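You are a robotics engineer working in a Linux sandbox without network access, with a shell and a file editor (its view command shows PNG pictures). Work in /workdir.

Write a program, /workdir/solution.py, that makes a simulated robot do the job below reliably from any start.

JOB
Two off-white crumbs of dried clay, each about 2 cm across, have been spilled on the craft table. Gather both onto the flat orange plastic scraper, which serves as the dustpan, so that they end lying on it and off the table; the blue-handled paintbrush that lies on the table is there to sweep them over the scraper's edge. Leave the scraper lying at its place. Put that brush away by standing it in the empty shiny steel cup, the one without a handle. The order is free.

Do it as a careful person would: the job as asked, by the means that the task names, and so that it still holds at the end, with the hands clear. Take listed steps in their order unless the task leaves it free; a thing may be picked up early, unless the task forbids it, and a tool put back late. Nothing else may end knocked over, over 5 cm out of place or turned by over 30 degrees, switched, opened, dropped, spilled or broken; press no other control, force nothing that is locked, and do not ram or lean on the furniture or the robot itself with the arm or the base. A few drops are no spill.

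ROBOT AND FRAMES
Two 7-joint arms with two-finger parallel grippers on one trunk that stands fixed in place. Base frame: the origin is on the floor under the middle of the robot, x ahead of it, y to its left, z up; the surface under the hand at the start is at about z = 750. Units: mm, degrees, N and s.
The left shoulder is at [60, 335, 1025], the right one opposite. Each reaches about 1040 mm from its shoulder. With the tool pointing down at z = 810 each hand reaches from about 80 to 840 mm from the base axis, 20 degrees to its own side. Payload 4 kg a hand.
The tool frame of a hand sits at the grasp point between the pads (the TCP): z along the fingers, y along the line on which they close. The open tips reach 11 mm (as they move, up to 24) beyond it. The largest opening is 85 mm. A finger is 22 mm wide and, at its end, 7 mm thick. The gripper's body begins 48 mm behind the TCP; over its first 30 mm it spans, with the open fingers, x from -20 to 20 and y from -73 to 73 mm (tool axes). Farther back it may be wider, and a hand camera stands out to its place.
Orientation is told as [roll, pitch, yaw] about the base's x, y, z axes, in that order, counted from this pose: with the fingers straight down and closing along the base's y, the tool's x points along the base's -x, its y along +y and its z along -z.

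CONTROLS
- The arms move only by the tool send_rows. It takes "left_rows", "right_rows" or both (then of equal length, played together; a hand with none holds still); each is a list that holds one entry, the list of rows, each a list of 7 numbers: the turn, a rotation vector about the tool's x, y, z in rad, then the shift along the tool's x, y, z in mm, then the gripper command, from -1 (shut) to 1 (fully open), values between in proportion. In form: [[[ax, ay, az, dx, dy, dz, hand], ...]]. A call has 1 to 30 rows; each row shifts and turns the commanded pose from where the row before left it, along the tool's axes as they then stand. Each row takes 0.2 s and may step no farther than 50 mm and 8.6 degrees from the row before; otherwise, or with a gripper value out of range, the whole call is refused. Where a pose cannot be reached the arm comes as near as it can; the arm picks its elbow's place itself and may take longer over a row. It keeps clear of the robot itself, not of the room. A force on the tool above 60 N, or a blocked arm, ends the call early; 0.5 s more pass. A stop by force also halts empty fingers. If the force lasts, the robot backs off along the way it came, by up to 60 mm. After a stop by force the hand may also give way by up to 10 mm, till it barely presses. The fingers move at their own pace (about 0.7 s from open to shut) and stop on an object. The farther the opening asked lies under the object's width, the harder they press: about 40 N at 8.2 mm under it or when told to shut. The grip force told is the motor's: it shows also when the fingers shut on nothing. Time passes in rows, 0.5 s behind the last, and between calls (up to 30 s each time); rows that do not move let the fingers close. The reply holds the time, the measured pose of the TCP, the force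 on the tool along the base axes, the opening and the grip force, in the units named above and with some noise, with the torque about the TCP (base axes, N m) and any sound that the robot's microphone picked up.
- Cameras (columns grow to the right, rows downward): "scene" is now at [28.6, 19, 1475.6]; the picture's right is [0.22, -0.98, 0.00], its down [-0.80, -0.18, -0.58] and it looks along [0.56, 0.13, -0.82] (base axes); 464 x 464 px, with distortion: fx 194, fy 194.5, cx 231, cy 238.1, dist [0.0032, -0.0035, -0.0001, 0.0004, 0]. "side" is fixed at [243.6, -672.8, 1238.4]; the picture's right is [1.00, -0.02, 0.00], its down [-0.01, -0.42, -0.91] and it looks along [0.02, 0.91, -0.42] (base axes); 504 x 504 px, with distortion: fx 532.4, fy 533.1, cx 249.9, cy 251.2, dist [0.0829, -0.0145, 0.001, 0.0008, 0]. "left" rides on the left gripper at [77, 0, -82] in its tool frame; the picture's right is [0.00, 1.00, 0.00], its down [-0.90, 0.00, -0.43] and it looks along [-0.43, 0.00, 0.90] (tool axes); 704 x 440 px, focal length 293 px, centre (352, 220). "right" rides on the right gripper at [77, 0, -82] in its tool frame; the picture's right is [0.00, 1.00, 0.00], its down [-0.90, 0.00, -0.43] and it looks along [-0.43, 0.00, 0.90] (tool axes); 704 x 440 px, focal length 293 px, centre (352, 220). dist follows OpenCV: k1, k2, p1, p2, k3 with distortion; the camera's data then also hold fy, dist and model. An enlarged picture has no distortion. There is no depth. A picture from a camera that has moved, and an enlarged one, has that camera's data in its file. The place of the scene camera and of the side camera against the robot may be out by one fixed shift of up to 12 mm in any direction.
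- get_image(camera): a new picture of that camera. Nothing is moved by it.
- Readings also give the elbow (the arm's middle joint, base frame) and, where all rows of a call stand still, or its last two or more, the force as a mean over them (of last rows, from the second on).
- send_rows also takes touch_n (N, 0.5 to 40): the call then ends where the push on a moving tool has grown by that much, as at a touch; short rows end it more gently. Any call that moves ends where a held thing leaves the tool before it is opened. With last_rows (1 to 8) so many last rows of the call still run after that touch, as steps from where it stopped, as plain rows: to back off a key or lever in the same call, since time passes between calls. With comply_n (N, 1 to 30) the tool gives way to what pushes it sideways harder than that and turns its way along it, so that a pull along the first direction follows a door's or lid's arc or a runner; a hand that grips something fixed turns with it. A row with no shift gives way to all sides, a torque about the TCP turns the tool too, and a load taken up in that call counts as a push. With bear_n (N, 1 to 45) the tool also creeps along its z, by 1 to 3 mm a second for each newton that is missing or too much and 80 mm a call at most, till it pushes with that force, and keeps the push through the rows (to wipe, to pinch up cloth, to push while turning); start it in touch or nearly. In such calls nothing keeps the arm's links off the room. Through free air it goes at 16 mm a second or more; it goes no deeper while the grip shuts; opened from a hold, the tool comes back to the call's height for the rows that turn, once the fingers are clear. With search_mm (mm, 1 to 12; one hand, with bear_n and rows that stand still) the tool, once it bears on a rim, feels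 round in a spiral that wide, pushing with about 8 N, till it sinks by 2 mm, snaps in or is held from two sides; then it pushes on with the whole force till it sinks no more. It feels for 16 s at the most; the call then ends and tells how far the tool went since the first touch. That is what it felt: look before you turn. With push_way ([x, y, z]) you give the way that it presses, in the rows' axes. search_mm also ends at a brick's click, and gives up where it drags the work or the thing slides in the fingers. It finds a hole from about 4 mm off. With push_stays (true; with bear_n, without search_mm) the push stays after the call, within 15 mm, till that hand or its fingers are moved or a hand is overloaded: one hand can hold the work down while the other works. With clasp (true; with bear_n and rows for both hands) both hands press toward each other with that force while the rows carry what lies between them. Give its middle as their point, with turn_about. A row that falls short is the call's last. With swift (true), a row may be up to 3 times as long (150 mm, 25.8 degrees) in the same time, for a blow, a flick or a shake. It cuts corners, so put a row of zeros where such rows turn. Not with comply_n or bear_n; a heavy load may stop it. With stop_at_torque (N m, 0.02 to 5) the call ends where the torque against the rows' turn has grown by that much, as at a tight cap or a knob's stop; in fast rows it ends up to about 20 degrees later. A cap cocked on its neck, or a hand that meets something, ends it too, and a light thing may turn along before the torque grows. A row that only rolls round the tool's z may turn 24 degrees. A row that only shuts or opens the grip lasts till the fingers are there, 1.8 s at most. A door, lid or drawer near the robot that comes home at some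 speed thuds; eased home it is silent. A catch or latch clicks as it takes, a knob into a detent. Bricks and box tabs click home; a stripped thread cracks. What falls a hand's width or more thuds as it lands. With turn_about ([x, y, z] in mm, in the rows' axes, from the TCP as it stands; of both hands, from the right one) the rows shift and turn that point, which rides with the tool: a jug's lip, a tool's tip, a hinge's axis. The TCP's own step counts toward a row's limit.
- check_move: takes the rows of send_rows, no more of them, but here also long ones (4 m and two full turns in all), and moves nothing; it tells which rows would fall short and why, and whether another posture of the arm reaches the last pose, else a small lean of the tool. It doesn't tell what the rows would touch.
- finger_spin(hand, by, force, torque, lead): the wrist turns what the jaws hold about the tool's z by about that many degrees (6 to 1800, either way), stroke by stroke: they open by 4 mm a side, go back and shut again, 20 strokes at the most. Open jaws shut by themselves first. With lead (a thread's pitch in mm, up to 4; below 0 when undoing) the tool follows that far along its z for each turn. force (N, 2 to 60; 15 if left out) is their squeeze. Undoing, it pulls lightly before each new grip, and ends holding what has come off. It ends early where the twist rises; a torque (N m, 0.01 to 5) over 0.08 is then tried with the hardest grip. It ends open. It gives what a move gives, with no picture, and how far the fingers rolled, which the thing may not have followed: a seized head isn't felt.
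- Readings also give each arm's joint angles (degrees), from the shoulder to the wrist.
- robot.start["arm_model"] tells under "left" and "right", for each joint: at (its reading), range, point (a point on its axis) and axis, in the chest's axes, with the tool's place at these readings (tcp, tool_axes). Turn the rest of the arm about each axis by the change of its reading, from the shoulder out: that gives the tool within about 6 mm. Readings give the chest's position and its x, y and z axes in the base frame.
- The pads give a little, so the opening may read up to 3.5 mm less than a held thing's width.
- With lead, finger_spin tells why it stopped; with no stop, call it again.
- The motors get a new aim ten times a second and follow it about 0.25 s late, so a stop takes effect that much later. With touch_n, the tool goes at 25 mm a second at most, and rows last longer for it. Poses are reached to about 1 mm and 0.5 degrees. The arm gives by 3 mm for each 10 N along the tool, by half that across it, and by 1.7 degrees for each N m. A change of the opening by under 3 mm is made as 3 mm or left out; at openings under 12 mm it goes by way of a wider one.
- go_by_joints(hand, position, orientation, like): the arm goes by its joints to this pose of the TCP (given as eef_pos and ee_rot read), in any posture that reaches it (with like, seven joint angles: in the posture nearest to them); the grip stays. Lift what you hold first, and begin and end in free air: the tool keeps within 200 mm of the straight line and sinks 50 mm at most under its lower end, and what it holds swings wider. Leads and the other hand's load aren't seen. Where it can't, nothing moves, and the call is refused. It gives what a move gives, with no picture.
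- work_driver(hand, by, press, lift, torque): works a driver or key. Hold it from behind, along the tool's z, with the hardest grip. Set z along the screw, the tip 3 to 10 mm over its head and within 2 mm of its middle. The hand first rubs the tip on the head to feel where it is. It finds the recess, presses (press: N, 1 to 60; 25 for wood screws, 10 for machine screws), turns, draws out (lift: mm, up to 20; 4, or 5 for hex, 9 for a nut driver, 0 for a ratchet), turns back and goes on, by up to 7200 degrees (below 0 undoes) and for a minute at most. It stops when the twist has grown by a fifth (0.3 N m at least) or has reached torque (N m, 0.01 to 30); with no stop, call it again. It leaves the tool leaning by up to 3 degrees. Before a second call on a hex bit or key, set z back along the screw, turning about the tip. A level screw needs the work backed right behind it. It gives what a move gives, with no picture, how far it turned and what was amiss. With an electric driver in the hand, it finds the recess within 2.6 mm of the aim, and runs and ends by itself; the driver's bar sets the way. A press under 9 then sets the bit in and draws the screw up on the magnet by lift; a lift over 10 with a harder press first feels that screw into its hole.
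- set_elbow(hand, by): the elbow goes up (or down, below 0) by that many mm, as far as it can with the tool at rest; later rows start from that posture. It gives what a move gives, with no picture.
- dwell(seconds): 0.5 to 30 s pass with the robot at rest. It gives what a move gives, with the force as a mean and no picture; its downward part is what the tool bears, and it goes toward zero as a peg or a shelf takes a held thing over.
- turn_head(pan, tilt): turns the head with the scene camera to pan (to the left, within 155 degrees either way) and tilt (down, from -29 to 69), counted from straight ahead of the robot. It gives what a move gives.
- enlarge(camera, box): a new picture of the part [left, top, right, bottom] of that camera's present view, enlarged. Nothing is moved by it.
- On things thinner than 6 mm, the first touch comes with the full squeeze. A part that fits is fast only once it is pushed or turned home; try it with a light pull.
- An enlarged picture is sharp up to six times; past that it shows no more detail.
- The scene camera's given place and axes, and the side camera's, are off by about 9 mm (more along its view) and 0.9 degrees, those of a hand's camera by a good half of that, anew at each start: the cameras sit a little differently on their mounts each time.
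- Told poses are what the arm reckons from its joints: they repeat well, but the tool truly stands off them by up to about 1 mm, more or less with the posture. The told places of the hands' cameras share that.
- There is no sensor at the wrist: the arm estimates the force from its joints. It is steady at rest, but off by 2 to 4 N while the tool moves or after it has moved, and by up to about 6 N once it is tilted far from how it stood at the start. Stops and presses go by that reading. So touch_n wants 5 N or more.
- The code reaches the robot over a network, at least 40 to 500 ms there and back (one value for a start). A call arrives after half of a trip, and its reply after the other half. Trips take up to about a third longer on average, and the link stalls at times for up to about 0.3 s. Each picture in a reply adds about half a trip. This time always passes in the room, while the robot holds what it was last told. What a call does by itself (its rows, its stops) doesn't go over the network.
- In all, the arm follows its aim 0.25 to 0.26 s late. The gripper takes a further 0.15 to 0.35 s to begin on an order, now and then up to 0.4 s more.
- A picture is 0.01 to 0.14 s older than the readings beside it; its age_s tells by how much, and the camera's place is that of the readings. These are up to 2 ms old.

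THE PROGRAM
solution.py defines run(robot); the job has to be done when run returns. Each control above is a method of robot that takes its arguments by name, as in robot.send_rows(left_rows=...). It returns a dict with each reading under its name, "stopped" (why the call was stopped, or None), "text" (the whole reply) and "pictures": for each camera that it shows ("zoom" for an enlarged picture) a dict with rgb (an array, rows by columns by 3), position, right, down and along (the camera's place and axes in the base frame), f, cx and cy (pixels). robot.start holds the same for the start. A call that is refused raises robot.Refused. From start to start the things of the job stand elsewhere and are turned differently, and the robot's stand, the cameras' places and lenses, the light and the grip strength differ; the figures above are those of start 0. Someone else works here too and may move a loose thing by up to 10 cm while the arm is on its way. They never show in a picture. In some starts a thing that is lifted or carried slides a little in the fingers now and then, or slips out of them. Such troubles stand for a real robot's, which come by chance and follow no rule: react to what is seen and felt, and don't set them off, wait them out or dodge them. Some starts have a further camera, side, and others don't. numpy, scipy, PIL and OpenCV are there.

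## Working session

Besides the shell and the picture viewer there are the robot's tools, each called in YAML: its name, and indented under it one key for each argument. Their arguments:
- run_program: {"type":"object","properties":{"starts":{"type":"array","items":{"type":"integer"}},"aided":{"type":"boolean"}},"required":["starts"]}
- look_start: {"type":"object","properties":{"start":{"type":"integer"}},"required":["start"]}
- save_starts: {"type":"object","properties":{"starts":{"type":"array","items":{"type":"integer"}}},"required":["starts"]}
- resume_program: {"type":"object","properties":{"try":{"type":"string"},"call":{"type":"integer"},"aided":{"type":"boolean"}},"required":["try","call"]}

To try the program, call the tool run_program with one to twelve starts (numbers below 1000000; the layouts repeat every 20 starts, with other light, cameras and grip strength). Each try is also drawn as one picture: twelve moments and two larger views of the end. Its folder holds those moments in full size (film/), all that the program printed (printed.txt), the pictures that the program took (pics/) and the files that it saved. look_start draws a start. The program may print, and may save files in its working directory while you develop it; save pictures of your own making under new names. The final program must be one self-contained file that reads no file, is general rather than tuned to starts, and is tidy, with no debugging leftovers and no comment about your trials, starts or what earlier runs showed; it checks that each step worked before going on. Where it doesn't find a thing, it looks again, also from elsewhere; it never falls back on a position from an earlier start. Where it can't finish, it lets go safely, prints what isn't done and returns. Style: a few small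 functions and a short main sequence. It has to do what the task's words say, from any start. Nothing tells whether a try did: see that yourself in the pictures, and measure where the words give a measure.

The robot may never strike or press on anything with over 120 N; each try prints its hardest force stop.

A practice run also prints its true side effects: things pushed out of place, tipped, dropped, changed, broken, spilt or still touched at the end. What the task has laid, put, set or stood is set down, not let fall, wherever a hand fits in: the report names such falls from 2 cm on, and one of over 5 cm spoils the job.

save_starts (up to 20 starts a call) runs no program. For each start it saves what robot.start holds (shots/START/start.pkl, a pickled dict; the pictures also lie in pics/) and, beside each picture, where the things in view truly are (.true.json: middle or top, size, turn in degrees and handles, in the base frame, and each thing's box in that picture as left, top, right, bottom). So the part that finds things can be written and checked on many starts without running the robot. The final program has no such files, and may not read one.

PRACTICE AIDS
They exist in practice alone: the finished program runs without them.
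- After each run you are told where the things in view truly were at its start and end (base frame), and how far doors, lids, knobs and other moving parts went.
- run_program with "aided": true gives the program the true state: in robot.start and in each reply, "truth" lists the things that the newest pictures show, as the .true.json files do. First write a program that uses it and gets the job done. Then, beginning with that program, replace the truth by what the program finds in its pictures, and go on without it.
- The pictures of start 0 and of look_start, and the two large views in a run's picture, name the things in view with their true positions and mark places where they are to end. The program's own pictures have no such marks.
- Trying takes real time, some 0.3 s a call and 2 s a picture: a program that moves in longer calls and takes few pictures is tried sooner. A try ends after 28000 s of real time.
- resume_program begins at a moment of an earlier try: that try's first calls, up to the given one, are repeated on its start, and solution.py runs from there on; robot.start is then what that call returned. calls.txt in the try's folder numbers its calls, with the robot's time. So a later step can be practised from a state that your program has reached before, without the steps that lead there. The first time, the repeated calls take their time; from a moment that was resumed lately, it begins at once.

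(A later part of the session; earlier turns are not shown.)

```bash
cd /workdir && sed -n 520,1040p solution.py
```

```text
    def __init__(self, table, cup, scraper, brush, crumbs):
        self.table, self.cup, self.scraper, self.brush, self.crumbs = table, cup, scraper, brush, crumbs

    def margins(self):
        return scraper_margin(self.scraper, np.array(self.crumbs))

    def is_aboard(self, crumb):
        return scraper_margin(self.scraper, crumb) > 0.5 and self.scraper.local(crumb)[0] > 3

    def loose_crumbs(self):
        return [crumb for crumb in self.crumbs if not self.is_aboard(crumb)]

    def post(self, crumb):
        """A crumb as something in the way; one on the scraper stands higher and is given more room."""
        return *crumb[:2], CRUMB_RADIUS, CRUMB_TOP + (3 if self.is_aboard(crumb) else -3)

    def along_brush(self):
        return self.brush.at(np.linspace(0, BRUSH_LENGTH, 10))

    def move_scraper(self, pose):
        """Takes note that the scraper lies elsewhere now, with what is on it."""
        self.crumbs = [pose.at(*self.scraper.local(crumb)) if self.is_aboard(crumb) else crumb
                       for crumb in self.crumbs]
        self.scraper = pose

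    def open_table(self, view, points):
        """Whether points lie on the clear part of the table, and in sight."""
        return ((points[..., 0] > self.table.front + 2) & (self.table.room(points) > 6)
                & (np.abs(points[..., 1]) < 465) & ~behind_cup(view, self.cup, points))

    def clearance(self, starts, ends, radii, crumbs):
        """The least gap between balls on straight ways and all that stands on the table."""
        posts = [(*self.cup[:2], CUP_RADIUS + 3, CUP_TOP + 3), *ROBOT_POSTS, *map(self.post, crumbs)]
        room = np.min([self.table.room(p) for p in (starts, (starts + ends) / 2, ends)], axis=0)
        gaps = (np.maximum(room, np.minimum(starts, ends)[..., 2] - CLUTTER_TOP) - radii).min(axis=-1)
        return np.min([gaps, *(post_gap(post, starts, ends, radii) for post in posts)], axis=0)

    def move_cost(self, arm, first, last, axes, balls, crumbs):
        """The cost of a level move of the tool, by its reach and by what it comes near."""
        starts, ends = placed(first, axes, balls), placed(last, axes, balls)
        strain = np.maximum(arm.strain(first, axes), arm.strain(last, axes))
        return strain + squeeze(self.clearance(starts, ends, balls[:, 3], crumbs))

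    def stroke_poses(self, starts, goals, hold):
        """First and last position, and the axes, of the tool as it pushes crumbs to goals."""
        (side, roll, contact), heading = hold, bearing(goals - starts)
        first, last = starts - (TOUCH + LEAD) * way(heading), goals - TOUCH * way(heading)
        enters = (self.scraper.local(starts)[0] < 3) & (scraper_margin(self.scraper, goals) > 0)
        height = TABLE + SWEEP_HEIGHT + 1.5 * (self.passes_scraper(starts, goals, hold) & ~enters)
        position, axes = GRIP.pose(at_height(first, height), contact, heading + 90 * side, SLOPE, roll)
        return position, position + at_height(last - first, 0.0), axes

    def passes_scraper(self, starts, goals, hold):
        """Whether the brush's head goes over the scraper in a stroke."""
        heading = bearing(goals - starts)
        line = np.linspace(starts - (TOUCH + LEAD) * way(heading), goals - TOUCH * way(heading), 6)
        tips = line + np.asarray(hold[2])[..., None] * way(heading + 90 * hold[0])
        return scraper_margin(self.scraper, np.concatenate([line, tips])).max(axis=0) > -7

    def stroke_cost(self, arm, starts, goals, hold, other):
        """The other crumb must not be touched; the brush may at worst sweep it along the table."""
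        first, last, axes = self.stroke_poses(starts, goals, hold)
        lowered, ended = placed(first, axes, GRIP.balls), placed(last, axes, GRIP.balls)
        post = self.post(other)
        crumb = [at_height(p, TABLE + 7)[:, None] for p in (starts + 0.3 * (goals - starts), goals)]
        landing, passing = (squeeze(post_gap(post, lowered, ends, GRIP.balls[:, 3]) + 1, 6.0)
                            for ends in (lowered, ended))
        return (self.move_cost(arm, first, last, axes, GRIP.balls, []) + hold_cost(hold)
                + self.move_cost(arm, hovering(first, axes), hovering(last, axes), axes, HAND_BALLS, []) / 4
                + squeeze(post_gap(post, lowered[:, :3], ended[:, :3], HAND_BALLS[:3, 3]), 0.0)
                + squeeze(self.clearance(*crumb, CRUMB_RADIUS - 5, [other]), 11.0)
                + landing + np.minimum(passing, np.inf if self.is_aboard(other) else 900)
                + 20 * self.passes_scraper(starts, goals, hold))

    def best_strokes(self, arm, starts, goals, other):
        """For each push the cost of the best way to hold the brush, and that hold."""
        holds = np.column_stack(combinations([1, -1], [0.0, 30.0, -30.0], [CONTACT, TIP_CONTACT]))
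        costs = np.full((len(holds), len(starts)), np.inf)
        for index in np.argsort(hold_cost(holds.T), kind="stable"):
            open_ = costs.min(axis=0) > hold_cost(holds[index]) + 1
            if open_.any():
                costs[index, open_] = self.stroke_cost(arm, starts[open_], goals[open_], holds[index], other)
        return costs.min(axis=0), holds[costs.argmin(axis=0)]

    def drag_cost(self, starts, goals):
        """The cost of a crumb's way past the scraper and along the table's front edge."""
        points = starts + np.linspace(0, 1, 9)[1:, None, None] * (goals - starts)
        cost = 0.0
        for room, wanted in ((lambda p: -scraper_margin(self.scraper, p), 16.0),
                             (lambda p: p[..., 0] - self.table.front, 19.0)):
            needed = np.minimum(room(starts) + 0.25 * gap(points, starts), np.clip(room(goals), 15, wanted))
            cost = cost + squeeze((room(points) - needed).min(axis=0) + 1, 10.0) / 3
        return cost

    def entry_goals(self, starts):
        """Where strokes over the edge aim from these places, and how far that is off the middle."""
        depth, side = self.scraper.local(starts)
        miss = np.maximum(np.abs(side) - 0.15 * (LANDING - depth), 0)
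        goals = self.scraper.at(LANDING + 0 * depth, miss * np.sign(side))
        return goals, np.where((depth > -55) & (depth < 13), miss, np.inf)

    def pin_spot(self):
        return self.scraper.at(PIN_DEPTH, 0, 2)

    def finger_poses(self, arm, spot, leanings, shift=0.0):
        """Costs, positions and axes for shut fingers on a spot, with the hand leaning one of these ways."""
        yaws, leans, toward = combinations(np.arange(0.0, 360, 30), [12.0, 25.0, 38.0], leanings)
        axes = turn(way(toward + 90), leans) @ attitude(yaws)
        positions = spot - np.einsum("nij,nj->ni", axes, fingertip(axes))
        landing = self.move_cost(arm, positions, positions, axes, HAND_BALLS, self.crumbs)
        drawing = self.move_cost(arm, positions, positions + shift, axes, HAND_BALLS, self.loose_crumbs())
        costs = np.maximum(landing, drawing) + leans + arm.strain(at_height(positions, TABLE + 150), axes)
        return [values[np.isfinite(costs)] for values in (costs, positions, axes)]

    def plan_slide(self, arms, holder, spot, leanings, shift):
        """The best way, if any, to put shut fingers on a spot and draw them along."""
        slides = [Slide(cost + SWAP_COST * (arm is holder), arm, position, axes, shift) for arm in arms
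                  for cost, position, axes in zip(*self.finger_poses(arm, spot, leanings, shift))]
        return min(slides, key=lambda slide: slide.cost, default=None)

    def can_shift(self, points, radii, shift, crumbs):
        """Whether a flat thing, given as balls, can be slid so far over the table."""
        before, during = (self.clearance(points, ends, radii, crumbs) for ends in (points, points + shift))
        return (during > min(before - 1, 0)
                and (points + shift)[:, 0].min() > min(self.table.front + 20, points[:, 0].min()) - 1)

    def plan_shift(self, arms, holder, shift):
        """The slide, if there is one, that shifts the scraper so far with what lies on it."""
        loose = self.loose_crumbs() + ([] if holder else list(self.along_brush()))
        depths, sides = np.array([(6.0, 12), (6, -12), (25, 0), (45, 0), (65, 0), (88, 0)]).T
        if not self.can_shift(self.scraper.at(depths, sides), 12.0, shift, loose):
            return None
        return self.plan_slide(arms, holder, self.pin_spot(), np.arange(0.0, 360, 30), shift)

    def plan_entry(self, arm, pinner, other, crumb=None):
        """The best way over the edge for a crumb where it lies, or else from the best place."""
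        sides, rolls, contacts, depths = combinations([1, -1], [0.0, 18.0, 35.0], [CONTACT], [-22.0, -15.0])
        holds = sides, -sides * rolls, contacts     # rolled backward, the brush gives way and does not jam
        starts = self.scraper.at(depths) if crumb is None else crumb + 0 * way(depths)
        goals, misses = self.entry_goals(starts)
        costs = self.stroke_cost(arm, starts, goals, holds, other) + 8 * (22 + depths) + 55 * (rolls == 0)
        costs[misses > 2] = np.inf
        first, last, axes = self.stroke_poses(starts, goals, holds)
        last += lag(holds)[:, None] * way(self.scraper.heading)
        pin_costs, pins, pin_axes = self.finger_poses(pinner, self.pin_spot(), self.scraper.heading + FAN)
        approach = [pins, pins + 60 * UP, *np.linspace(pins + 120 * UP, pinner.rest, 6)[:3]]
        pinning, *coming = (pinner.body(place, pin_axes, HAND_BALLS) for place in approach)
        best = Entry(np.inf, Stroke(arm, self.scraper.at(-22), None, None), None, None, None)
        for i in np.argsort(costs):
            if not costs[i] < best.cost or not len(pins):
                break
            places = last[i], hovering(last[i], axes[i]), hovering(first[i], axes[i])
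            done, lifted, waiting = (arm.body(place, axes[i], GRIP.balls) for place in places)
            gaps = [apart(pinning, done), apart(pinning, lifted), *(apart(c, waiting) for c in coming)]
            totals = costs[i] + pin_costs + squeeze(np.min(gaps, axis=0) - 6, 30.0) / 10
            j = totals.argmin()
            if totals[j] < best.cost:
                stroke = Stroke(arm, starts[i], goals[i], np.array(holds)[:, i])
                best = Entry(totals[j], stroke, pinner, pins[j], pin_axes[j])
        return best

    def is_free(self, places):
        """Whether a crumb could be left at these places."""
        return ((self.table.room(places) > 18) & (scraper_margin(self.scraper, places) < -18)
                & (places[:, 0] > self.table.front + 18))

    def waypoints(self, crumb):
        """Free places round a crumb, and between it and the scraper's edge."""
        grid = plane(np.arange(self.table.front + 24, 700, 36.0), np.arange(-468.0, 469, 36.0), TABLE)
        grid, edge = grid.reshape(-1, 3), self.scraper.point
        beside = self.scraper.at(*combinations([-26.0, -44.0], [-48.0, 48.0]))
        grid = np.vstack([beside, grid[gap(grid, crumb) + gap(grid, edge) < gap(crumb, edge) + 190],
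                          at_height(crumb, TABLE) + 30 * way(np.arange(0.0, 360, 20))])
        return grid[self.is_free(grid) & (gap(grid, crumb) > 18)]

    def plan_way(self, holder, crumb, entries, other):
        """The first stroke of the cheapest way, if any, to where one of the two arms' entries starts."""
        arms, targets = zip(*[entry.stroke[:2] for entry in entries])
        nodes = np.vstack([at_height(crumb, TABLE), *targets, self.waypoints(crumb)])
        count, lengths = len(nodes), gap(nodes[:, None], nodes)
        tails, heads = np.nonzero((lengths < STROKE) & (lengths > 3) & (np.arange(count) > 0))
        base = 50 + lengths[tails, heads] + self.drag_cost(nodes[tails], nodes[heads])
        tails, heads, base = (values[np.isfinite(base)] for values in (tails, heads, base))
        strokes = [self.best_strokes(arm, nodes[tails], nodes[heads], other) for arm in arms]
        graph = SWAP_COST * np.roll(np.eye(2 * count), count, axis=0)
        for layer, (costs, _) in enumerate(strokes):
            graph[layer * count + tails, layer * count + heads] = np.nan_to_num(base + costs, posinf=0)
        sources = [layer * count for layer, arm in enumerate(arms) if holder in (arm, None)]
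        distances, before, _ = dijkstra(graph, indices=sources, return_predecessors=True, min_only=True)
        ends = [1, count + 2]
        totals = distances[ends] + [entry.cost for entry in entries]
        if not np.isfinite(totals.min()):
            return None
        node = ends[totals.argmin()]
        while before[node] % count:
            node = before[node]
        layer, head = divmod(node, count)
        index = np.flatnonzero((tails == 0) & (heads == head))[0]
        return Stroke(arms[layer], crumb, nodes[head], strokes[layer][1][index])

    def lies_well(self, crumb, other):
        """Whether a crumb is safely on the scraper, and far enough in if the other has yet to follow."""
        depth, margin = self.scraper.local(crumb)[0], scraper_margin(self.scraper, crumb)
        if self.is_aboard(other):
            return margin > SAFE_MARGIN
        return margin > SAFE_MARGIN - 1 and depth > NECK - 6

    def single_stroke(self, arms, holder, crumb, other, goals, base):
        """The best stroke, if there is one, to any of some goals that have costs of their own."""
        options = []
        for arm in arms:
            costs, holds = self.best_strokes(arm, np.broadcast_to(crumb, goals.shape), goals, other)
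            costs += base + SWAP_COST * (holder not in (arm, None))
            i = costs.argmin()
            options.append((costs[i], Stroke(arm, crumb, goals[i], holds[i])))
        cost, stroke = min(options, key=lambda option: option[0])
        return stroke if np.isfinite(cost) else None

    def plan_nudge(self, arms, holder, crumb, other):
        """A short stroke that takes a crumb on the scraper toward where it lies well."""
        depths, sides = combinations(np.arange(9.0, 62, 2), [-8.0, -4.0, 0.0, 4.0, 8.0])
        goals = self.scraper.at(depths, sides)
        passed = crumb + np.linspace(0.3, 1, 5)[:, None, None] * (goals - crumb)
        if self.is_aboard(other):
            base = 2 * gap(crumb, goals)
        else:
            base = 4 * np.abs(depths - NECK) + 150 * (depths < NECK)
        if scraper_margin(self.scraper, crumb) > SAFE_MARGIN:
            base[depths < self.scraper.local(crumb)[0] + 6] = np.inf
        base += 3 * squeeze(scraper_margin(self.scraper, goals) - 6.5, 4.0)
        base += squeeze(scraper_margin(self.scraper, passed).min(axis=0) + 3, 11.0)
        base[gap(crumb, goals) < 3] = np.inf
        return self.single_stroke(arms, holder, crumb, other, goals, base)

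    def plan_sweep(self, arms, holder, crumb, other, dearest=ROOMY):
        """The next stroke or entry for a crumb, unless its entry would cost more than dearest."""
        if self.is_aboard(crumb):
            return self.plan_nudge(arms, holder, crumb, other)
< truncated lines 239-262 >
...f the scraper after which a crumb can be swept with some room to spare."""
        turns = sorted(np.arange(-150.0, 181, 30), key=abs)
        for length, turned in zip(*combinations([40.0, 70.0, 110.0, 150.0], turns)):
            shift = length * way(self.scraper.heading + turned)
            after = Scene(self.table, self.cup, self.scraper, self.brush, [crumb, other])
            after.move_scraper(self.scraper.shifted(shift))
            slide = self.plan_shift(arms, holder, shift)
            if slide and after.plan_sweep(arms, holder, *after.crumbs, 0.7 * dearest):
                return slide
        return None

    def plan_tight(self, *case):
        """A sweep with little room to spare, unless a slide of the scraper makes more."""
        action = self.plan_sweep(*case, TIGHT)
        return action and (self.plan_room(*case) or action)

    def plan(self, arms, holder):
        """The next stroke, entry or slide; None once both crumbs lie well on the scraper."""
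        near, far = sorted(self.crumbs, key=lambda crumb: gap(crumb, self.scraper.at(-22)))
        both = (near, far), (far, near)
        loose = [pair for pair in both if not self.is_aboard(pair[0])]
        astray = [pair for pair in both if self.is_aboard(pair[0]) and not self.lies_well(*pair)]
        if not loose and not astray:
            return None
        for planner, pairs in ((self.plan_parting, astray and loose), (self.plan_sweep, astray),
                               (self.plan_room, astray), (self.plan_sweep, loose), (self.plan_tight, loose),
                               (self.plan_parting, loose), (self.plan_room, loose),
                               (partial(self.plan_room, dearest=TIGHT), loose)):
            for crumb, other in pairs:
                action = planner(arms, holder, crumb, other)
                if action:
                    return action
        raise Trouble("there is no clear way from a crumb to its place on the scraper")

    def pick_cost(self, arm, grip, tips, headings):
        """The cost of taking up, or laying down, a brush whose tip lies there."""
        position, axes = grip.lying(tips, headings)
        return (self.move_cost(arm, position, position, axes, HAND_BALLS + (0, 0, 0, 3), self.crumbs)
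                + arm.strain(at_height(position, TABLE + 150), axes)
                + 500 * (scraper_margin(self.scraper, position) > -20))

    def plan_pick(self, arm):
        """Which hand takes the brush, if any can, and how: best that one, in the working grip."""
        tip, heading = self.brush.at(BRUSH_LENGTH), self.brush.heading
        if self.pick_cost(arm, GRIP, tip, heading) < 400:
            return arm, GRIP
        options = [(hand, Grip(reach, angle)) for hand in (arm, arm.partner)
                   for reach in (63.0, 87.0, 115.0, 140.0) for angle in (0.0, 20.0, -20.0)]
        costs = [self.pick_cost(hand, grip, tip, heading) + abs(grip.reach - 87) + 3 * abs(grip.angle)
                 for hand, grip in options]
        return options[int(np.argmin(costs))] if np.isfinite(min(costs)) else None

    def plan_freeing(self, arms):
        """A push from the side that takes the brush out to where a hand fits round it."""
        points, middle = self.along_brush(), self.brush.at(0.55 * BRUSH_LENGTH)
        for length, side in zip(*combinations([25.0, 50.0, 80.0], [90.0, -90.0])):
            heading = self.brush.heading + side
            shift = length * way(heading)
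            after = Scene(self.table, self.cup, self.scraper, self.brush.shifted(shift), self.crumbs)
            if (self.can_shift(points, BRUSH_RADIUS, shift, self.crumbs) and after.plan_pick(arms[0])
                    and scraper_margin(self.scraper, points + shift).max() < -8):
                spot, push = middle - 22 * way(heading), shift + 18 * way(heading)
                slide = self.plan_slide(arms, None, spot, heading + FAN, push)
                if slide:
                    return slide
        raise Trouble("no hand can take the brush where it lies")

    def plan_rest(self, giver, grip, taker):
        """A clear place where one hand can lay the brush down and one can take it up anew."""
        xs, ys, headings = combinations(np.arange(self.table.front + 50, 650, 30.0),
                                        np.arange(-330.0, 331, 30.0), np.arange(0.0, 360, 30))
        middles = np.column_stack([xs, ys, np.full(len(xs), TABLE + BRUSH_RADIUS)])
        line = middles[:, None] + np.linspace(-0.5, 0.5, 12)[:, None] * BRUSH_LENGTH * way(headings)[:, None]
        room = np.min([self.clearance(line, line, BRUSH_RADIUS, self.crumbs),
                       -scraper_margin(self.scraper, line).max(axis=1),
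                       line[..., 0].min(axis=1) - self.table.front - 15], axis=0)
        costs = (squeeze(room - 18, 40.0) / 10 + gap(middles, giver.position)
                 + 0.5 * np.abs(wrap(headings - bearing(giver.axes[:, 0])))
                 + self.pick_cost(giver, grip, line[:, -1], headings)
                 + 3 * self.pick_cost(taker, GRIP, line[:, -1], headings))
        best = costs.argmin()
        if not np.isfinite(costs[best]):
            raise Trouble("there is no clear place to lay the brush down")
        return Pose(line[best, 0], headings[best])

    def plan_stand(self, arm):
        """The cost and the tool pose of standing the brush in the cup, leaning on its rim."""
        headings = np.arange(0.0, 360, 15)
        feet = at_height(self.cup, TABLE + 4) + 2.0 * way(headings)
        positions, axes = GRIP.pose(feet, BRUSH_LENGTH, headings, LEAN - 90)
        drawn = positions - 50 * axes[..., 2]
        costs = (self.move_cost(arm, positions, at_height(drawn, positions[:, 2]), axes, HAND_BALLS[1:], [])
                 + arm.strain(drawn + 110 * UP, axes) + arm.strain(positions + 110 * UP, axes)
                 + 2 * np.abs(arm.twist(positions, axes)))
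        for tilt in range(15, 75, 10):
            costs += squeeze(arm.bend(positions + 110 * UP, attitude(headings, tilt)) - 12, 20.0) / 3
        best = costs.argmin()
        return costs[best], positions[best], axes[best]


def read_scene(views, known, brush_lies):
    """The scene that a set of views from above shows; the table is mapped only the first time."""
    cups = pooled([cup for view in views for cup in see_cups(view)], 14)
    scrapers = [found for view in views for found in see_scrapers(view) if found[0] > 0.72]
    brushes = [found for view in views for found in see_brushes(view)]
    if not cups or cups[0][0] < 0.7 or not scrapers or (brush_lies and not brushes):
        raise Trouble("the cup, the scraper or the brush is not to be seen")
    cup, scraper, brush = cups[0][1], strongest(scrapers), strongest(brushes) or known.brush
    scene = Scene(known.table if known else Table(views, cup, brush, scraper), cup, scraper, brush, [])
    crumbs = pooled([(strength - 0.68, point) for view in views for strength, point
                     in see_crumbs(view, lambda grid: scene.open_table(view, grid), 0.74)], 10)
    if len(crumbs) < 2:
        raise Trouble("a crumb is not to be seen")
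    scene.crumbs = [point for _, point in crumbs[:2]]
    return scene


# ---------------------------------------------------------------- moving

def steps(start, end):
    return np.linspace(start, end, 1 + int(np.ceil(np.linalg.norm(end - start) / 44)))


class Arm:
    """One arm: keeps its commanded pose and turns paths of poses into rows."""

    def __init__(self, robot, name):
        self.robot, self.name = robot, name
        self.side = 1 if name == "left" else -1
        self.shoulder = np.array([60.0, 335.0 * self.side, 1025.0])
        self.rest = self.aloft(340.0, 640.0)
        self.reply = robot.start
        self.position, self.axes = self.measured()
        self.command = 1.0
        self.partner = self.mount = None
        self.out_of_reach = []

    def aloft(self, x, outward):
        """A place high over the table, on this arm's side."""
        return np.array([x, outward * self.side, TABLE + 275])

    def reading(self, key):
        return np.array(self.reply[f"{self.name}_{key}"], float)

    def measured(self):
        rotation = Rotation.from_euler("xyz", self.reading("ee_rot"), degrees=True)
        return self.reading("eef_pos"), rotation.as_matrix() @ TOOL_DOWN

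    def links(self, position, axes):
        """The upper arm and the forearm as vectors, for a tool pose reached with the elbow up."""
        wrist = position - WRIST_BACK * axes[..., 2] - self.shoulder
        span = np.linalg.norm(wrist, axis=-1, keepdims=True)
        along = (UPPER_ARM ** 2 - FOREARM ** 2 + span ** 2) / (2 * span)
        upward = UP - wrist * wrist[..., 2:] / span ** 2
        upward *= np.sqrt(np.maximum(UPPER_ARM ** 2 - along ** 2, 0) / upward[..., 2:])
        upper = wrist * along / span + upward
        return upper, wrist - upper

    def body(self, position, axes, balls):
        """Balls that cover the hand and the arm."""
        upper, fore = (link[..., None, :] for link in self.links(position, axes))
        parts = np.arange(0, 1, 0.25)[:, None]
        links = self.shoulder + np.concatenate([parts * upper, upper + parts * fore], axis=-2)
        centres = np.concatenate([placed(position, axes, balls), links], axis=-2)
        return np.insert(centres, 3, np.append(balls[:, 3], [ARM_RADIUS] * 8), axis=-1)

    def twist(self, position, axes):
        """How far the camera's side is turned from the way that the forearm points."""
        return bearing(np.einsum("...i,...ij->...j", self.links(position, axes)[1], axes))

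    def bend(self, position, axes):
        return angle_between(self.links(position, axes)[1], axes[..., 2])

    def strain(self, position, axes):
        """The cost of a pose near the end of the arm's reach or of its wrist's range."""
        span, bend = np.linalg.norm(sum(self.links(position, axes)), axis=-1), self.bend(position, axes)
        slack = np.min([LONGEST_SPAN - span, span - SHORTEST_SPAN, 3 * (113 - bend), 3 * (bend - 8),
                        2 * (168 - np.abs(self.twist(position, axes)))], axis=0)
        failures = sum((gap(position, failed) < 35) & ((axes * failed_axes).sum(axis=(-1, -2)) > 2.9)
                       for failed, failed_axes in self.out_of_reach)
        return squeeze(np.where(failures > 1, -1.0, slack), 40.0) / 25

    def give_up(self, position, axes):
        self.out_of_reach.append((position, axes))
        raise OutOfReach(f"the {self.name} arm cannot get to a pose")

    def swing_to(self, position, axes):
        """Goes to a pose in free air by the joints, into the posture with the elbow up."""
        upper, fore = self.links(position, axes)
        heading = bearing(upper + fore)
        like = [-self.side * heading, 90 - angle_between(upper, way(heading)), 0, angle_between(upper, fore),
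                0, angle_between(fore, axes[:, 2]), -self.side * self.twist(position, axes)]
        orientation = Rotation.from_matrix(axes @ TOOL_DOWN).as_euler("xyz", degrees=True)
        self.reply = self.robot.go_by_joints(hand=self.name, position=position.tolist(),
                                             orientation=orientation.tolist(), like=[float(v) for v in like])
        self.position, self.axes = self.measured()

    def within_reach(self, position, axes):
        """The position, shifted toward the shoulder or away from it as far as the arm's span asks."""
        wrist = position - WRIST_BACK * axes[:, 2] - self.shoulder
        level = np.hypot(*wrist[:2])
        limits = np.sqrt(np.maximum(np.array([SHORTEST_SPAN, LONGEST_SPAN]) ** 2 - wrist[2] ** 2, 0))
        return position + (np.clip(level, *limits) - level) * way(bearing(wrist))

    def route(self, goal, axes, height):
        """Poses up to a height, across and down to a goal; the hand turns away from its wrist's stop."""
        start, end = (at_height(p, max(p[2], height)) for p in (self.position, goal))
        joint = -self.side * self.reading("joint angles")[6]
        wanted = self.twist(end, axes) - joint - wrap(self.twist(self.position, self.axes) - joint)
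        swing = wanted + wrap(bearing(axes[:, 0]) - bearing(self.axes[:, 0]) - wanted)
        tilt = Rotation.from_matrix(self.axes.T @ turn(UP, -swing) @ axes).as_rotvec()
        degrees = abs(swing) + np.degrees(np.linalg.norm(tilt))
        parts = np.linspace(0, 1, 2 + int(max(np.linalg.norm(end - start) / 44, degrees / 8)))
        tilts = Rotation.from_rotvec(np.outer(parts, tilt)).as_matrix()
        path = [(point, self.axes) for point in steps(self.position, start)[:-1]]
        path += zip(np.linspace(start, end, len(parts)), turn(UP, parts * swing) @ self.axes @ tilts)
        path += [(point, axes) for point in steps(end, goal)[1:]]
        return [path[0], *((self.within_reach(*pose), pose[1]) for pose in path[1:-1]), (goal, axes)]

    def tilting(self, position, heading, tilts):
        """Poses at about one place, with the hand tilted by these angles."""
        return [(self.within_reach(position, axes), axes) for axes in attitude(heading, np.array(tilts))]

    def rows(self, path, step, degrees=8.2):
        rows, position, axes = [], self.position, self.axes
        for goal, goal_axes in path:
            spin = Rotation.from_matrix(axes.T @ goal_axes).as_rotvec()
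            count = int(np.ceil(max(np.linalg.norm(goal - position) / step,
                                    np.degrees(np.linalg.norm(spin)) / degrees, 1e-3)))
            for _ in range(count):
                shift = axes.T @ (goal - position) / count
                rows.append([float(v) for v in (*spin / count, *shift, self.command)])
                axes = axes @ Rotation.from_rotvec(spin / count).as_matrix()
            position = goal
        return rows

    def send(self, rows, **options):
        self.reply = self.robot.send_rows(**{f"{self.name}_rows": [rows]}, **options)
        return self.reply["stopped"]

    def can_follow(self, path):
        stride = 1 + len(path) // 20
        rows = self.rows(path[:-1:stride] + path[-1:], 1000.0, 90.0)
        return "fall short" not in self.robot.check_move(**{f"{self.name}_rows": [rows]})["text"]

    def attempt(self, path, step=45.0, **options):
        """Runs along a path of poses; tells why it was stopped, if it was."""
        rows, stopped = self.rows(path, step), None
        while rows and not stopped:
            stopped, rows = self.send(rows[:30], **options), rows[30:]
        goal, goal_axes = path[-1]
        position, axes = self.measured()
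        miss = Rotation.from_matrix(axes.T @ goal_axes)
        if stopped or np.linalg.norm(goal - position) > 5 or miss.magnitude() > 0.05:
            self.position, self.axes = position, axes
            return stopped or "it fell short"
        self.position = 0.7 * goal + 0.3 * position
        self.axes = axes @ Rotation.from_rotvec(0.7 * miss.as_rotvec()).as_matrix()
        return None
```

```bash
cd /workdir && sed -n 1040,1560p solution.py
```

```text
    def follow(self, path, step=45.0):
        stopped = self.attempt(path, step)
        if stopped:
            raise Trouble(f"the {self.name} arm was stopped: {stopped}")

    def touch_down(self, position, axes):
        """Lowers the hand to a pose at which it should meet a surface; tells how high it met one."""
        self.follow([(position + 7 * UP, axes)], 12.0)
        self.attempt([(position - 4 * UP, axes)], 1.2, touch_n=6)
        return self.measured()[0][2] - position[2]

    def press_down(self, force, shift=0.0):
        """Presses on what the fingertips touch and draws it along; the push stays until the hand moves."""
        rows = [[0.0] * 6 + [self.command]] * 4 + self.rows([(self.position + shift, self.axes)], 6.0)
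        self.send(rows[:30], bear_n=force, push_stays=True, push_way=[float(v) for v in -self.axes[2]])

    def brush_along(self, points, axes, rest):
        """Lowers the brush to the first point, sweeps through the others and lifts it off to rest."""
        back = points[-1] + 5 * way(bearing(points[0] - points[-1]))
        down = [(point, axes) for point in (hovering(points[0], axes), points[0])]
        along = [(point, axes) for point in points[1:]]
        away = [(point, axes) for point in (back, hovering(back, axes), hovering(rest, axes))]
        if not self.can_follow(down + along + away):
            self.give_up(points[0], axes)
        self.follow(down, 12.0)
        self.follow(along, 12.5)
        self.follow(away, 15.0)

    def lift(self, height, step=15.0):
        self.position, self.axes = self.measured()
        self.attempt([(self.position + height * UP, self.axes)], step)

    def jaws(self, width):
        self.command = float(np.clip(width / 42.5 - 1, -1, 1))
        self.send([[0.0] * 6 + [self.command]])

    def picture(self):
        self.reply = {**self.reply, **self.robot.get_image(camera=self.name)}
        return self.reply["pictures"][self.name]

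    def look(self):
        return View(self.picture(), self.mount)


# ---------------------------------------------------------------- the job

class Job:
    """The robot at its work, with what it knows of the scene and of the brush in its hand."""

    def __init__(self, robot):
        self.robot = robot
        self.arms = left, right = Arm(robot, "left"), Arm(robot, "right")
        left.partner, right.partner = right, left
        self.scene = None
        self.holder = self.grip = None
        self.marks = None   # of the brush, while it sits well in the working grip
        self.drift = np.zeros(3)    # how far the robot itself has shifted the scraper
        self.touched = None         # where the scraper lay when a hand last came down on it
        self.balks = 0      # how often in a row a stroke was planned anew after a look
        self.outlooks = cycle([(395.0, 0.0), (455.0, -50.0), (345.0, 70.0)])

    def balls(self, arm):
        return self.grip.balls if arm is self.holder else HAND_BALLS

    def is_clear(self, arm, path, spare):
        """Whether a path keeps clear of all things, and by spare of the tall ones where its ends allow."""
        balls, other = self.balls(arm), arm.partner
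        positions, axes = map(np.array, zip(*path))
        points = placed(positions, axes, balls)
        other_body = other.body(other.position, other.axes, self.balls(other))
        checks = [(apart(arm.body(positions, axes, balls), other_body), 0.0),
                  ((points[..., 2] - balls[:, 3]).min(axis=1) - TABLE - 12, 0.0)]
        if self.scene:
            ways = np.vstack([points[:1], points]), np.vstack([points, points[-1:]]), balls[:, 3]
            checks += [(self.scene.clearance(*ways, self.scene.crumbs), 0.0),
                       (self.scene.clearance(*ways, []), spare)]
        return all(gaps.min() > min(gaps[0], max(gaps[-1], 0), wanted) - 3 for gaps, wanted in checks)

    def travel(self, arm, position, axes):
        """Takes a hand to a pose: straight there if that is near and clear, else from above."""
        heights = (0.0, 155.0, 215.0, 290.0)[int(gap(position, arm.position) > 170):]
        for spare, height in product((25.0, 6.0), heights):
            path = arm.route(position, axes, TABLE + height)
            if self.is_clear(arm, path, spare) and arm.can_follow(path):
                return arm.follow(path[1:])
        arm.give_up(position, axes)

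    def bring(self, arm, position, axes):
        self.park(arm.partner)
        self.travel(arm, position, axes)

    def soar(self, arm, position, axes):
        """Takes a hand to a place high over the table."""
        if np.linalg.norm(arm.position - position) < 20:
            return
        if arm.position[2] < TABLE + 200:
            arm.lift(TABLE + 210 - arm.position[2], 40.0)
        try:
            arm.swing_to(position, axes)
        except self.robot.Refused:
            self.travel(arm, position, axes)

    def park(self, arm):
        """Takes a hand out of the way; one that has the brush stays over the table."""
        self.soar(arm, arm.aloft(440.0, 380.0) if arm is self.holder else arm.rest, attitude(20.0 * arm.side))

    # ------------------------------------------------------------ looking

    def overview(self, x, spread):
        """Pictures of the table from above, three with each hand."""
        views, axes = [], attitude(0.0, 25.0)
        for arm in sorted(self.arms, key=lambda arm: arm.position[1] * arm.side):
            self.soar(arm.partner, arm.partner.aloft(x, 400 + spread), axes)
            pictures = []
            for outward in (80, 240, 400):
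                self.soar(arm, arm.aloft(x, outward + spread), axes)
                pictures.append(arm.picture())
            if arm.mount is None:
                arm.mount = camera_mount(pictures, *arm.measured())
            views += [View(picture, arm.mount) for picture in pictures]
        return views

    def survey(self):
        """Finds all the things afresh, looking again from other places while one is missing."""
        for x, spread in islice(self.outlooks, 3):
            try:
                views = self.overview(x, spread)
                self.scene = read_scene(views, self.scene, self.holder is None)
                break
            except Trouble as trouble:
                missing = trouble
        else:
            raise missing
        beside = np.flatnonzero(self.scene.margins() > -15)
        if len(beside):
            self.look_for(beside)
        return True

    def look_down(self, point, height, aside=45.0):
        """A view from above in which a point stands beside the fingers, with the hand that has it easier."""
        headings, sides, extra = combinations(np.arange(0.0, 360, 30), [aside, -aside], [0.0, 50.0])
        axes = attitude(headings, 15.0)
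        positions = (at_height(point, TABLE + height + extra)
                     - 50 * way(headings) + sides[:, None] * way(headings + 90))
        costs = np.array([self.scene.move_cost(arm, positions, positions, axes, self.balls(arm), [])
                          + np.abs(wrap(headings - bearing(arm.axes[:, 0])))
                          + 0.5 * np.linalg.norm(positions - arm.position, axis=1) for arm in self.arms])
        costs += 4 * extra + 3 * np.maximum(self.scene.table.front + 100 - positions[:, 0], 0)
        hand, best = np.unravel_index(costs.argmin(), costs.shape)
        self.bring(self.arms[hand], positions[best], axes[best])
        return self.arms[hand].look()

    def notice_brush(self, view):
        found = see_brushes(view)
        if not found:
            raise Trouble("the brush is not where it should be")
        self.scene.brush = strongest(found)
        return self.scene.brush

    def notice_scraper(self, view):
        shown, scraper = fit_scraper(view, self.scene.scraper)
        if shown > 0.55:
            self.scene.move_scraper(scraper)
        return shown > 0.55

    def notice_crumb(self, view, index, reach, least):
        known, other = self.scene.crumbs[index], self.scene.crumbs[1 - index]
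        found = see_crumbs(view, lambda grid: (gap(grid, known) < reach) & (gap(grid, other) > 9)
                           & self.scene.open_table(view, grid), least)
        fits = [(strength - min(gap(point, known) / 100, 0.2), point) for strength, point in found
                if gap(point, other) > 13]
        shown = any(fit > least for fit, _ in fits)
        if shown:
            point = strongest(fits)
            height = point[2] + 2 * self.scene.is_aboard(point)
            self.scene.crumbs[index] = view.point(view.pixel(point), height)
        return shown

    def notice(self, view, wanted):
        """Brings crumbs and scraper up to date with a close view; tells whether it shows the wanted ones."""
        shown = self.scene.margins()[wanted].max() < -55 or self.notice_scraper(view)
        for index in {0, 1} - set(wanted):
            if gap(*self.scene.crumbs) < 75:
                self.notice_crumb(view, index, 12, 0.74)
        return all([self.notice_crumb(view, index, 60, 0.56) for index in wanted]) and shown

    def look_for(self, wanted):
        """Looks from above for the wanted crumbs, and for the scraper if they lie by it."""
        middle = np.mean([self.scene.crumbs[index] for index in wanted], axis=0)
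        if not self.notice(self.look_down(middle, 110.0), wanted):
            raise Trouble("a crumb or the scraper is not where it was")

    def find_scraper(self):
        if not self.notice_scraper(self.look_down(self.scene.scraper.at(40), 130.0)):
            raise Trouble("the scraper is not where it should be")

    def find_cup(self):
        """Looks at the cup from close above."""
        seen = see_cups(self.look_down(self.scene.cup, 190.0, CUP_RADIUS + 22))
        cups = [cup for strength, cup in seen if strength > 0.15 and gap(cup, self.scene.cup) < 12]
        if not cups:
            raise Trouble("the cup is not where it was")
        self.scene.cup = cups[0]

    def mind_cup(self, *places):
        """Looks at the cup before working beside it."""
        if gap(np.array(places), self.scene.cup).min() < 185:
            self.find_cup()

    # ------------------------------------------------------------ the brush

    def still_seated(self, view, slack=1.0):
        """Whether the brush still sits between the fingers as it was taken."""
        if self.holder.reading("width") < 4:
            raise Trouble("the brush is no longer in the hand")
        marks = brush_marks(view, *self.holder.measured())
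        if self.marks is not None and (np.abs(marks - self.marks) / slack > (4, 9)).any():
            self.marks = None
        return self.marks is not None

    def find_brush(self, arm, grip):
        """Hovers over the lying brush until it is seen right under the hand; gives the pose to take it."""
        for height in (110.0, 55.0, 55.0, 55.0):
            brush = self.scene.brush
            position, axes = grip.lying(brush.at(BRUSH_LENGTH), brush.heading)
            if not np.isfinite(self.scene.pick_cost(arm, grip, brush.at(BRUSH_LENGTH), brush.heading)):
                raise OutOfReach("the hand cannot take the brush where it lies now")
            self.bring(arm, position + height * UP, axes)
            found = self.notice_brush(arm.look())
            same = gap(found.point, brush.point) < 8 and abs(wrap(found.heading - brush.heading)) < 5
            if same and height < 100:
                return grip.lying(found.at(BRUSH_LENGTH), found.heading)
        raise Trouble("the brush does not lie still")

    def pick_up(self, arm, grip):
        self.mind_cup(self.scene.brush.at(BRUSH_LENGTH - grip.reach))
        arm.jaws(85)
        position, axes = self.find_brush(arm, grip)
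        arm.jaws(26)
        if arm.touch_down(position - UP, axes) > 3.5:
            raise Trouble("a finger came down on something beside the brush")
        arm.follow([(at_height(position, arm.position[2] + 0.7), axes)])
        arm.jaws(0)
        if not 4 < arm.reading("width") < 13:
            arm.jaws(26)
            raise Trouble("the fingers missed the brush")
        self.holder, self.grip, self.marks = arm, grip, None
        arm.follow([(arm.position + HOVER * UP, axes)], 12.0)
        marks = brush_marks(arm.look(), *arm.measured())
        if grip is GRIP and (np.abs(marks - (BRISTLE_LENGTH, BRUSH_LENGTH)) < (7, 16)).all():
            self.marks = marks

    def lay_down(self, taker):
        """Lays the brush on a clear place from which the taker can have it."""
        arm = self.holder
        rest = self.scene.plan_rest(arm, self.grip, taker)
        position, axes = self.grip.lying(rest.at(BRUSH_LENGTH), rest.heading)
        self.mind_cup(position)
        self.bring(arm, position + 50 * UP, axes)
        arm.touch_down(position - UP, axes)
        arm.follow([(arm.position + UP, axes)])
        arm.jaws(26)
        self.holder, self.scene.brush = None, rest
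        arm.follow([(arm.position + 40 * UP, axes)], 15.0)

    def put_fingers_down(self, slide):
        self.mind_cup(slide.position, slide.position + slide.shift)
        slide.arm.jaws(0)
        self.bring(slide.arm, slide.position + 25 * UP, slide.axes)
        if abs(slide.arm.touch_down(slide.position, slide.axes)) > 4:
            raise Trouble("the fingers did not come down where they should")

    def free_brush(self, slide):
        """Pushes the brush out from beside something that leaves no room for a hand."""
        arm = slide.arm
        self.put_fingers_down(slide)
        arm.follow([(arm.position + 2 * UP + shift, slide.axes) for shift in (0.0, slide.shift)], 4.0)
        arm.lift(60)
        self.notice_brush(self.look_down(self.scene.brush.at(90) + slide.shift, 170.0))

    def has_brush(self, arm):
        """Whether that hand holds the brush well; if not, takes a step toward that."""
        if arm is self.holder and self.marks is not None:
            return True
        if self.holder:
            self.lay_down(arm)
        pick = self.scene.plan_pick(arm)
        if pick:
            self.pick_up(*pick)
        else:
            self.free_brush(self.scene.plan_freeing(self.arms))
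        return False

    # ------------------------------------------------------------ sweeping

    def line_up(self, stroke, *places):
        """Hovers behind the crumb and looks; gives the crumb's index if the stroke still fits."""
        scene, arm = self.scene, stroke.arm
        scraper, loose = scene.scraper, len(scene.loose_crumbs())
        index = int(np.argmin(gap(np.array(scene.crumbs), stroke.crumb)))
        first, last, axes = scene.stroke_poses(*stroke[1:])
        self.mind_cup(first, last, *places)
        self.bring(arm, hovering(first, axes), axes)
        view = arm.look()
        seated = self.still_seated(view)
        if not self.notice(view, [index]):
            self.look_for([index])
            self.bring(arm, hovering(first, axes), axes)
        moved = max(gap(scene.crumbs[index], stroke.crumb), gap(scene.scraper.point, scraper.point))
        fits = seated and moved + 5 * (len(scene.loose_crumbs()) > loose) < 5 + 3 * self.balks
        self.balks = 0 if fits else self.balks + 1
        return index if fits else None

    def look_after(self, arm, index, goal):
        self.scene.crumbs[index] = goal
        view = arm.look()
        self.still_seated(view)
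        if not self.notice(view, [index]):
            self.look_for([index])

    def sweep(self, stroke):
        """Pushes a crumb along the table, or along the scraper."""
        scene = self.scene
        by_scraper = scene.scraper.local(stroke.goal)
        index = self.line_up(stroke)
        if index is not None:
            goal = scene.scraper.at(*by_scraper)
            first, last, axes = scene.stroke_poses(scene.crumbs[index], goal, stroke.hold)
            stroke.arm.brush_along([first, last], axes, last + 10 * way(bearing(first - last)))
            self.look_after(stroke.arm, index, goal)

    def pin(self, entry, by_scraper, index):
        """Presses the free hand on the scraper's handle, unless something has moved meanwhile."""
        scene, pinner = self.scene, entry.pinner
        pinner.jaws(0)
        self.travel(pinner, entry.position + 25 * UP, entry.axes)
        view = entry.stroke.arm.look()
        self.notice_crumb(view, index, 8, 0.6)
        self.notice_scraper(view)
        position = at_height(scene.scraper.at(*by_scraper), entry.position[2])
        if scene.entry_goals(scene.crumbs[index])[1] > 5 or gap(position, entry.position) > 8:
            return False
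        if abs(pinner.touch_down(position, entry.axes)) > 4:
            raise Trouble("the finger did not come down on the scraper")
        pinner.press_down(18)
        self.touched = scene.scraper
        return True

    def roll_over_edge(self, stroke, crumb):
        """Sweeps a crumb up to the scraper's edge and rolls it over; gives the place where it should land."""
        depth, side = self.scene.scraper.local(crumb)
        depth = min(depth, 0.0)     # one that stands up on the edge looks farther in than it is
        start = self.scene.scraper.at(depth, side)
        goal, _ = self.scene.entry_goals(start)
        first, last, axes = self.scene.stroke_poses(start, goal, stroke.hold)
        forward = way(bearing(last - first))
        at_edge = first + forward * (LEAD + AT_EDGE - depth)
        low, high = (at_edge + on * forward + up * UP for on, up in (RAMP_START, RAMP_END))
        points = [at_height(first, low[2]), low, high + lag(stroke.hold) * forward]
        stroke.arm.brush_along(points, axes, first)
        return goal

    def sweep_over_edge(self, entry):
        """Pins the scraper with the free hand while the brush takes a crumb over its edge."""
        arm, by_scraper = entry.stroke.arm, self.scene.scraper.local(entry.position)
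        index = self.line_up(entry.stroke, entry.position)
        if index is None:
            return
        waiting, goal = (arm.position, arm.axes), self.scene.crumbs[index]
        try:
            if self.pin(entry, by_scraper, index):
                goal = self.roll_over_edge(entry.stroke, self.scene.crumbs[index])
        finally:
            if np.linalg.norm(arm.position - waiting[0]) > 12:
                arm.attempt([(at_height(arm.position, waiting[0][2]), waiting[1]), waiting], 15.0)
            entry.pinner.lift(25)
            self.park(entry.pinner)
        self.look_after(arm, index, goal)

    def crumbs_are_aboard(self):
        """Looks at the scraper from above; tells whether both crumbs lie well on it."""
        self.look_for([0, 1])
        return self.scene.margins().min() > SAFE_MARGIN - 1

    def shift_scraper(self, slide):
        """Draws the scraper along under a fingertip."""
        if slide.arm is self.holder:
            return self.lay_down(slide.arm)
        self.find_scraper()
        self.put_fingers_down(slide)
        self.touched = self.scene.scraper
        slide.arm.press_down(6, slide.shift)
        slide.arm.lift(40)
        self.scene.move_scraper(self.scene.scraper.shifted(slide.shift))
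        self.find_scraper()

    def note_drift(self):
        if self.touched:
            self.drift += self.scene.scraper.at(48) - self.touched.at(48)
        self.touched = None

    def return_scraper(self):
        """Whether the scraper lies at its place; if not, takes a step toward that."""
        self.note_drift()
        if np.linalg.norm(self.drift) < 14:
            return True
        slide = self.scene.plan_shift(self.arms, self.holder, -self.drift)
        if slide is None:
            raise Trouble("the scraper cannot be slid back to its place")
        self.shift_scraper(slide)
        return False

    def gather(self):
        """Does the next thing toward having both crumbs on the scraper; tells whether that is done."""
        self.note_drift()
        action = self.scene.plan(self.arms, self.holder)
        if action is None:
            return self.return_scraper() and self.crumbs_are_aboard()
        if isinstance(action, Slide):
            self.shift_scraper(action)
        elif isinstance(action, Entry):
            if self.has_brush(action.stroke.arm):
                self.sweep_over_edge(action)
        elif self.has_brush(action.arm):
            self.sweep(action)
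        return False

    # ------------------------------------------------------------ putting away

    def stand_brush(self, arm):
        """Stands the brush in the cup on its handle's end and lets go; tells whether it got so far."""
        cost, position, axes = self.scene.plan_stand(arm)
        if not np.isfinite(cost):
            raise Trouble("no hand can get at the cup")
        heading, tilts = bearing(axes[:, 2]), np.linspace(15, 90 - LEAN, 8)
        above, drawn = position + 112 * UP - 12 * way(heading), position - 50 * axes[:, 2]
        raising = arm.tilting(above, heading, tilts)
        down = [(at_height(above, position[2] + 45), axes), (position + 12 * UP, axes)]
        self.bring(arm, *raising[0])
        if not arm.can_follow(raising + down + [(position, axes), (drawn, axes), (drawn + 130 * UP, axes)]):
            arm.give_up(position, axes)
        try:
            arm.follow(raising)
            if not self.still_seated(arm.look(), 1.8):
                return False
            arm.follow(down, 12.0)
            arm.attempt([(position, axes)], 2.0, touch_n=8)
            if arm.position[2] > position[2] + 8:
                raise Trouble("the brush did not go down to the cup's floor")
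            arm.jaws(40)
            self.holder = None
            arm.follow([(drawn, axes)], 10.0)
            return True
        finally:
            arm.attempt([(at_height(arm.position, position[2] + 130), arm.axes)], 25.0)
            arm.attempt(arm.tilting(arm.position, heading, tilts[::-1]))

    def put_away(self):
        """Does the next thing toward having the brush in the cup; tells whether it stands there."""
        arm = min(self.arms, key=lambda arm: self.scene.plan_stand(arm)[0] + 300 * (arm is not self.holder))
        if not self.has_brush(arm):
            return False
        self.find_cup()
        if not self.stand_brush(arm):
            return False
        if not brush_in_cup(self.look_down(self.scene.cup, 270.0), self.scene.cup):
            raise Trouble("the brush does not stand in the cup")
        return True

    def clear_hands(self):
        """Lays the brush down if a hand still has it, and takes both hands away."""
        if self.holder:
            self.lay_down(self.holder)
        self.park_both()
        return True

    # ------------------------------------------------------------ troubles

    def park_both(self):
        for arm in sorted(self.arms, key=lambda arm: -arm.position[1] * arm.side):
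            self.park(arm)

    def lift_hands(self):
        """Lifts the hands clear, and finds out whether one still has the brush."""
        for arm in self.arms:
            if arm.position[2] < TABLE + 250:
                arm.lift(min(130.0, TABLE + 270 - arm.position[2]))
        if self.holder and self.holder.reading("width") < 4:
            self.holder = None

    def carry_out(self, step, most, name):
        """Repeats a step until it tells that it is done, and starts afresh after a trouble."""
        remedy, troubles = None, []
        for _ in range(most):
            try:
                if remedy:
                    remedy()
                remedy = None
                if step():
                    return True
            except (Trouble, self.robot.Refused) as trouble:
                self.lift_hands()
                if isinstance(trouble, OutOfReach) and not remedy:
                    remedy = self.park_both
                else:
                    remedy = self.survey
                    troubles.append(trouble)
            if len(troubles) > 7:
                break
        print(f"Not done: {name} ({troubles[-1] if troubles else 'it took too many steps'}).")
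        return False


def run(robot):
    job = Job(robot)
    if job.carry_out(job.survey, 3, "any part of the job"):
        if not job.carry_out(job.gather, 80, "gathering the crumbs onto the scraper"):
            job.carry_out(job.return_scraper, 5, "leaving the scraper at its place")
        job.carry_out(job.put_away, 15, "standing the brush in the cup")
    job.carry_out(job.clear_hands, 5, "taking the hands away")
```

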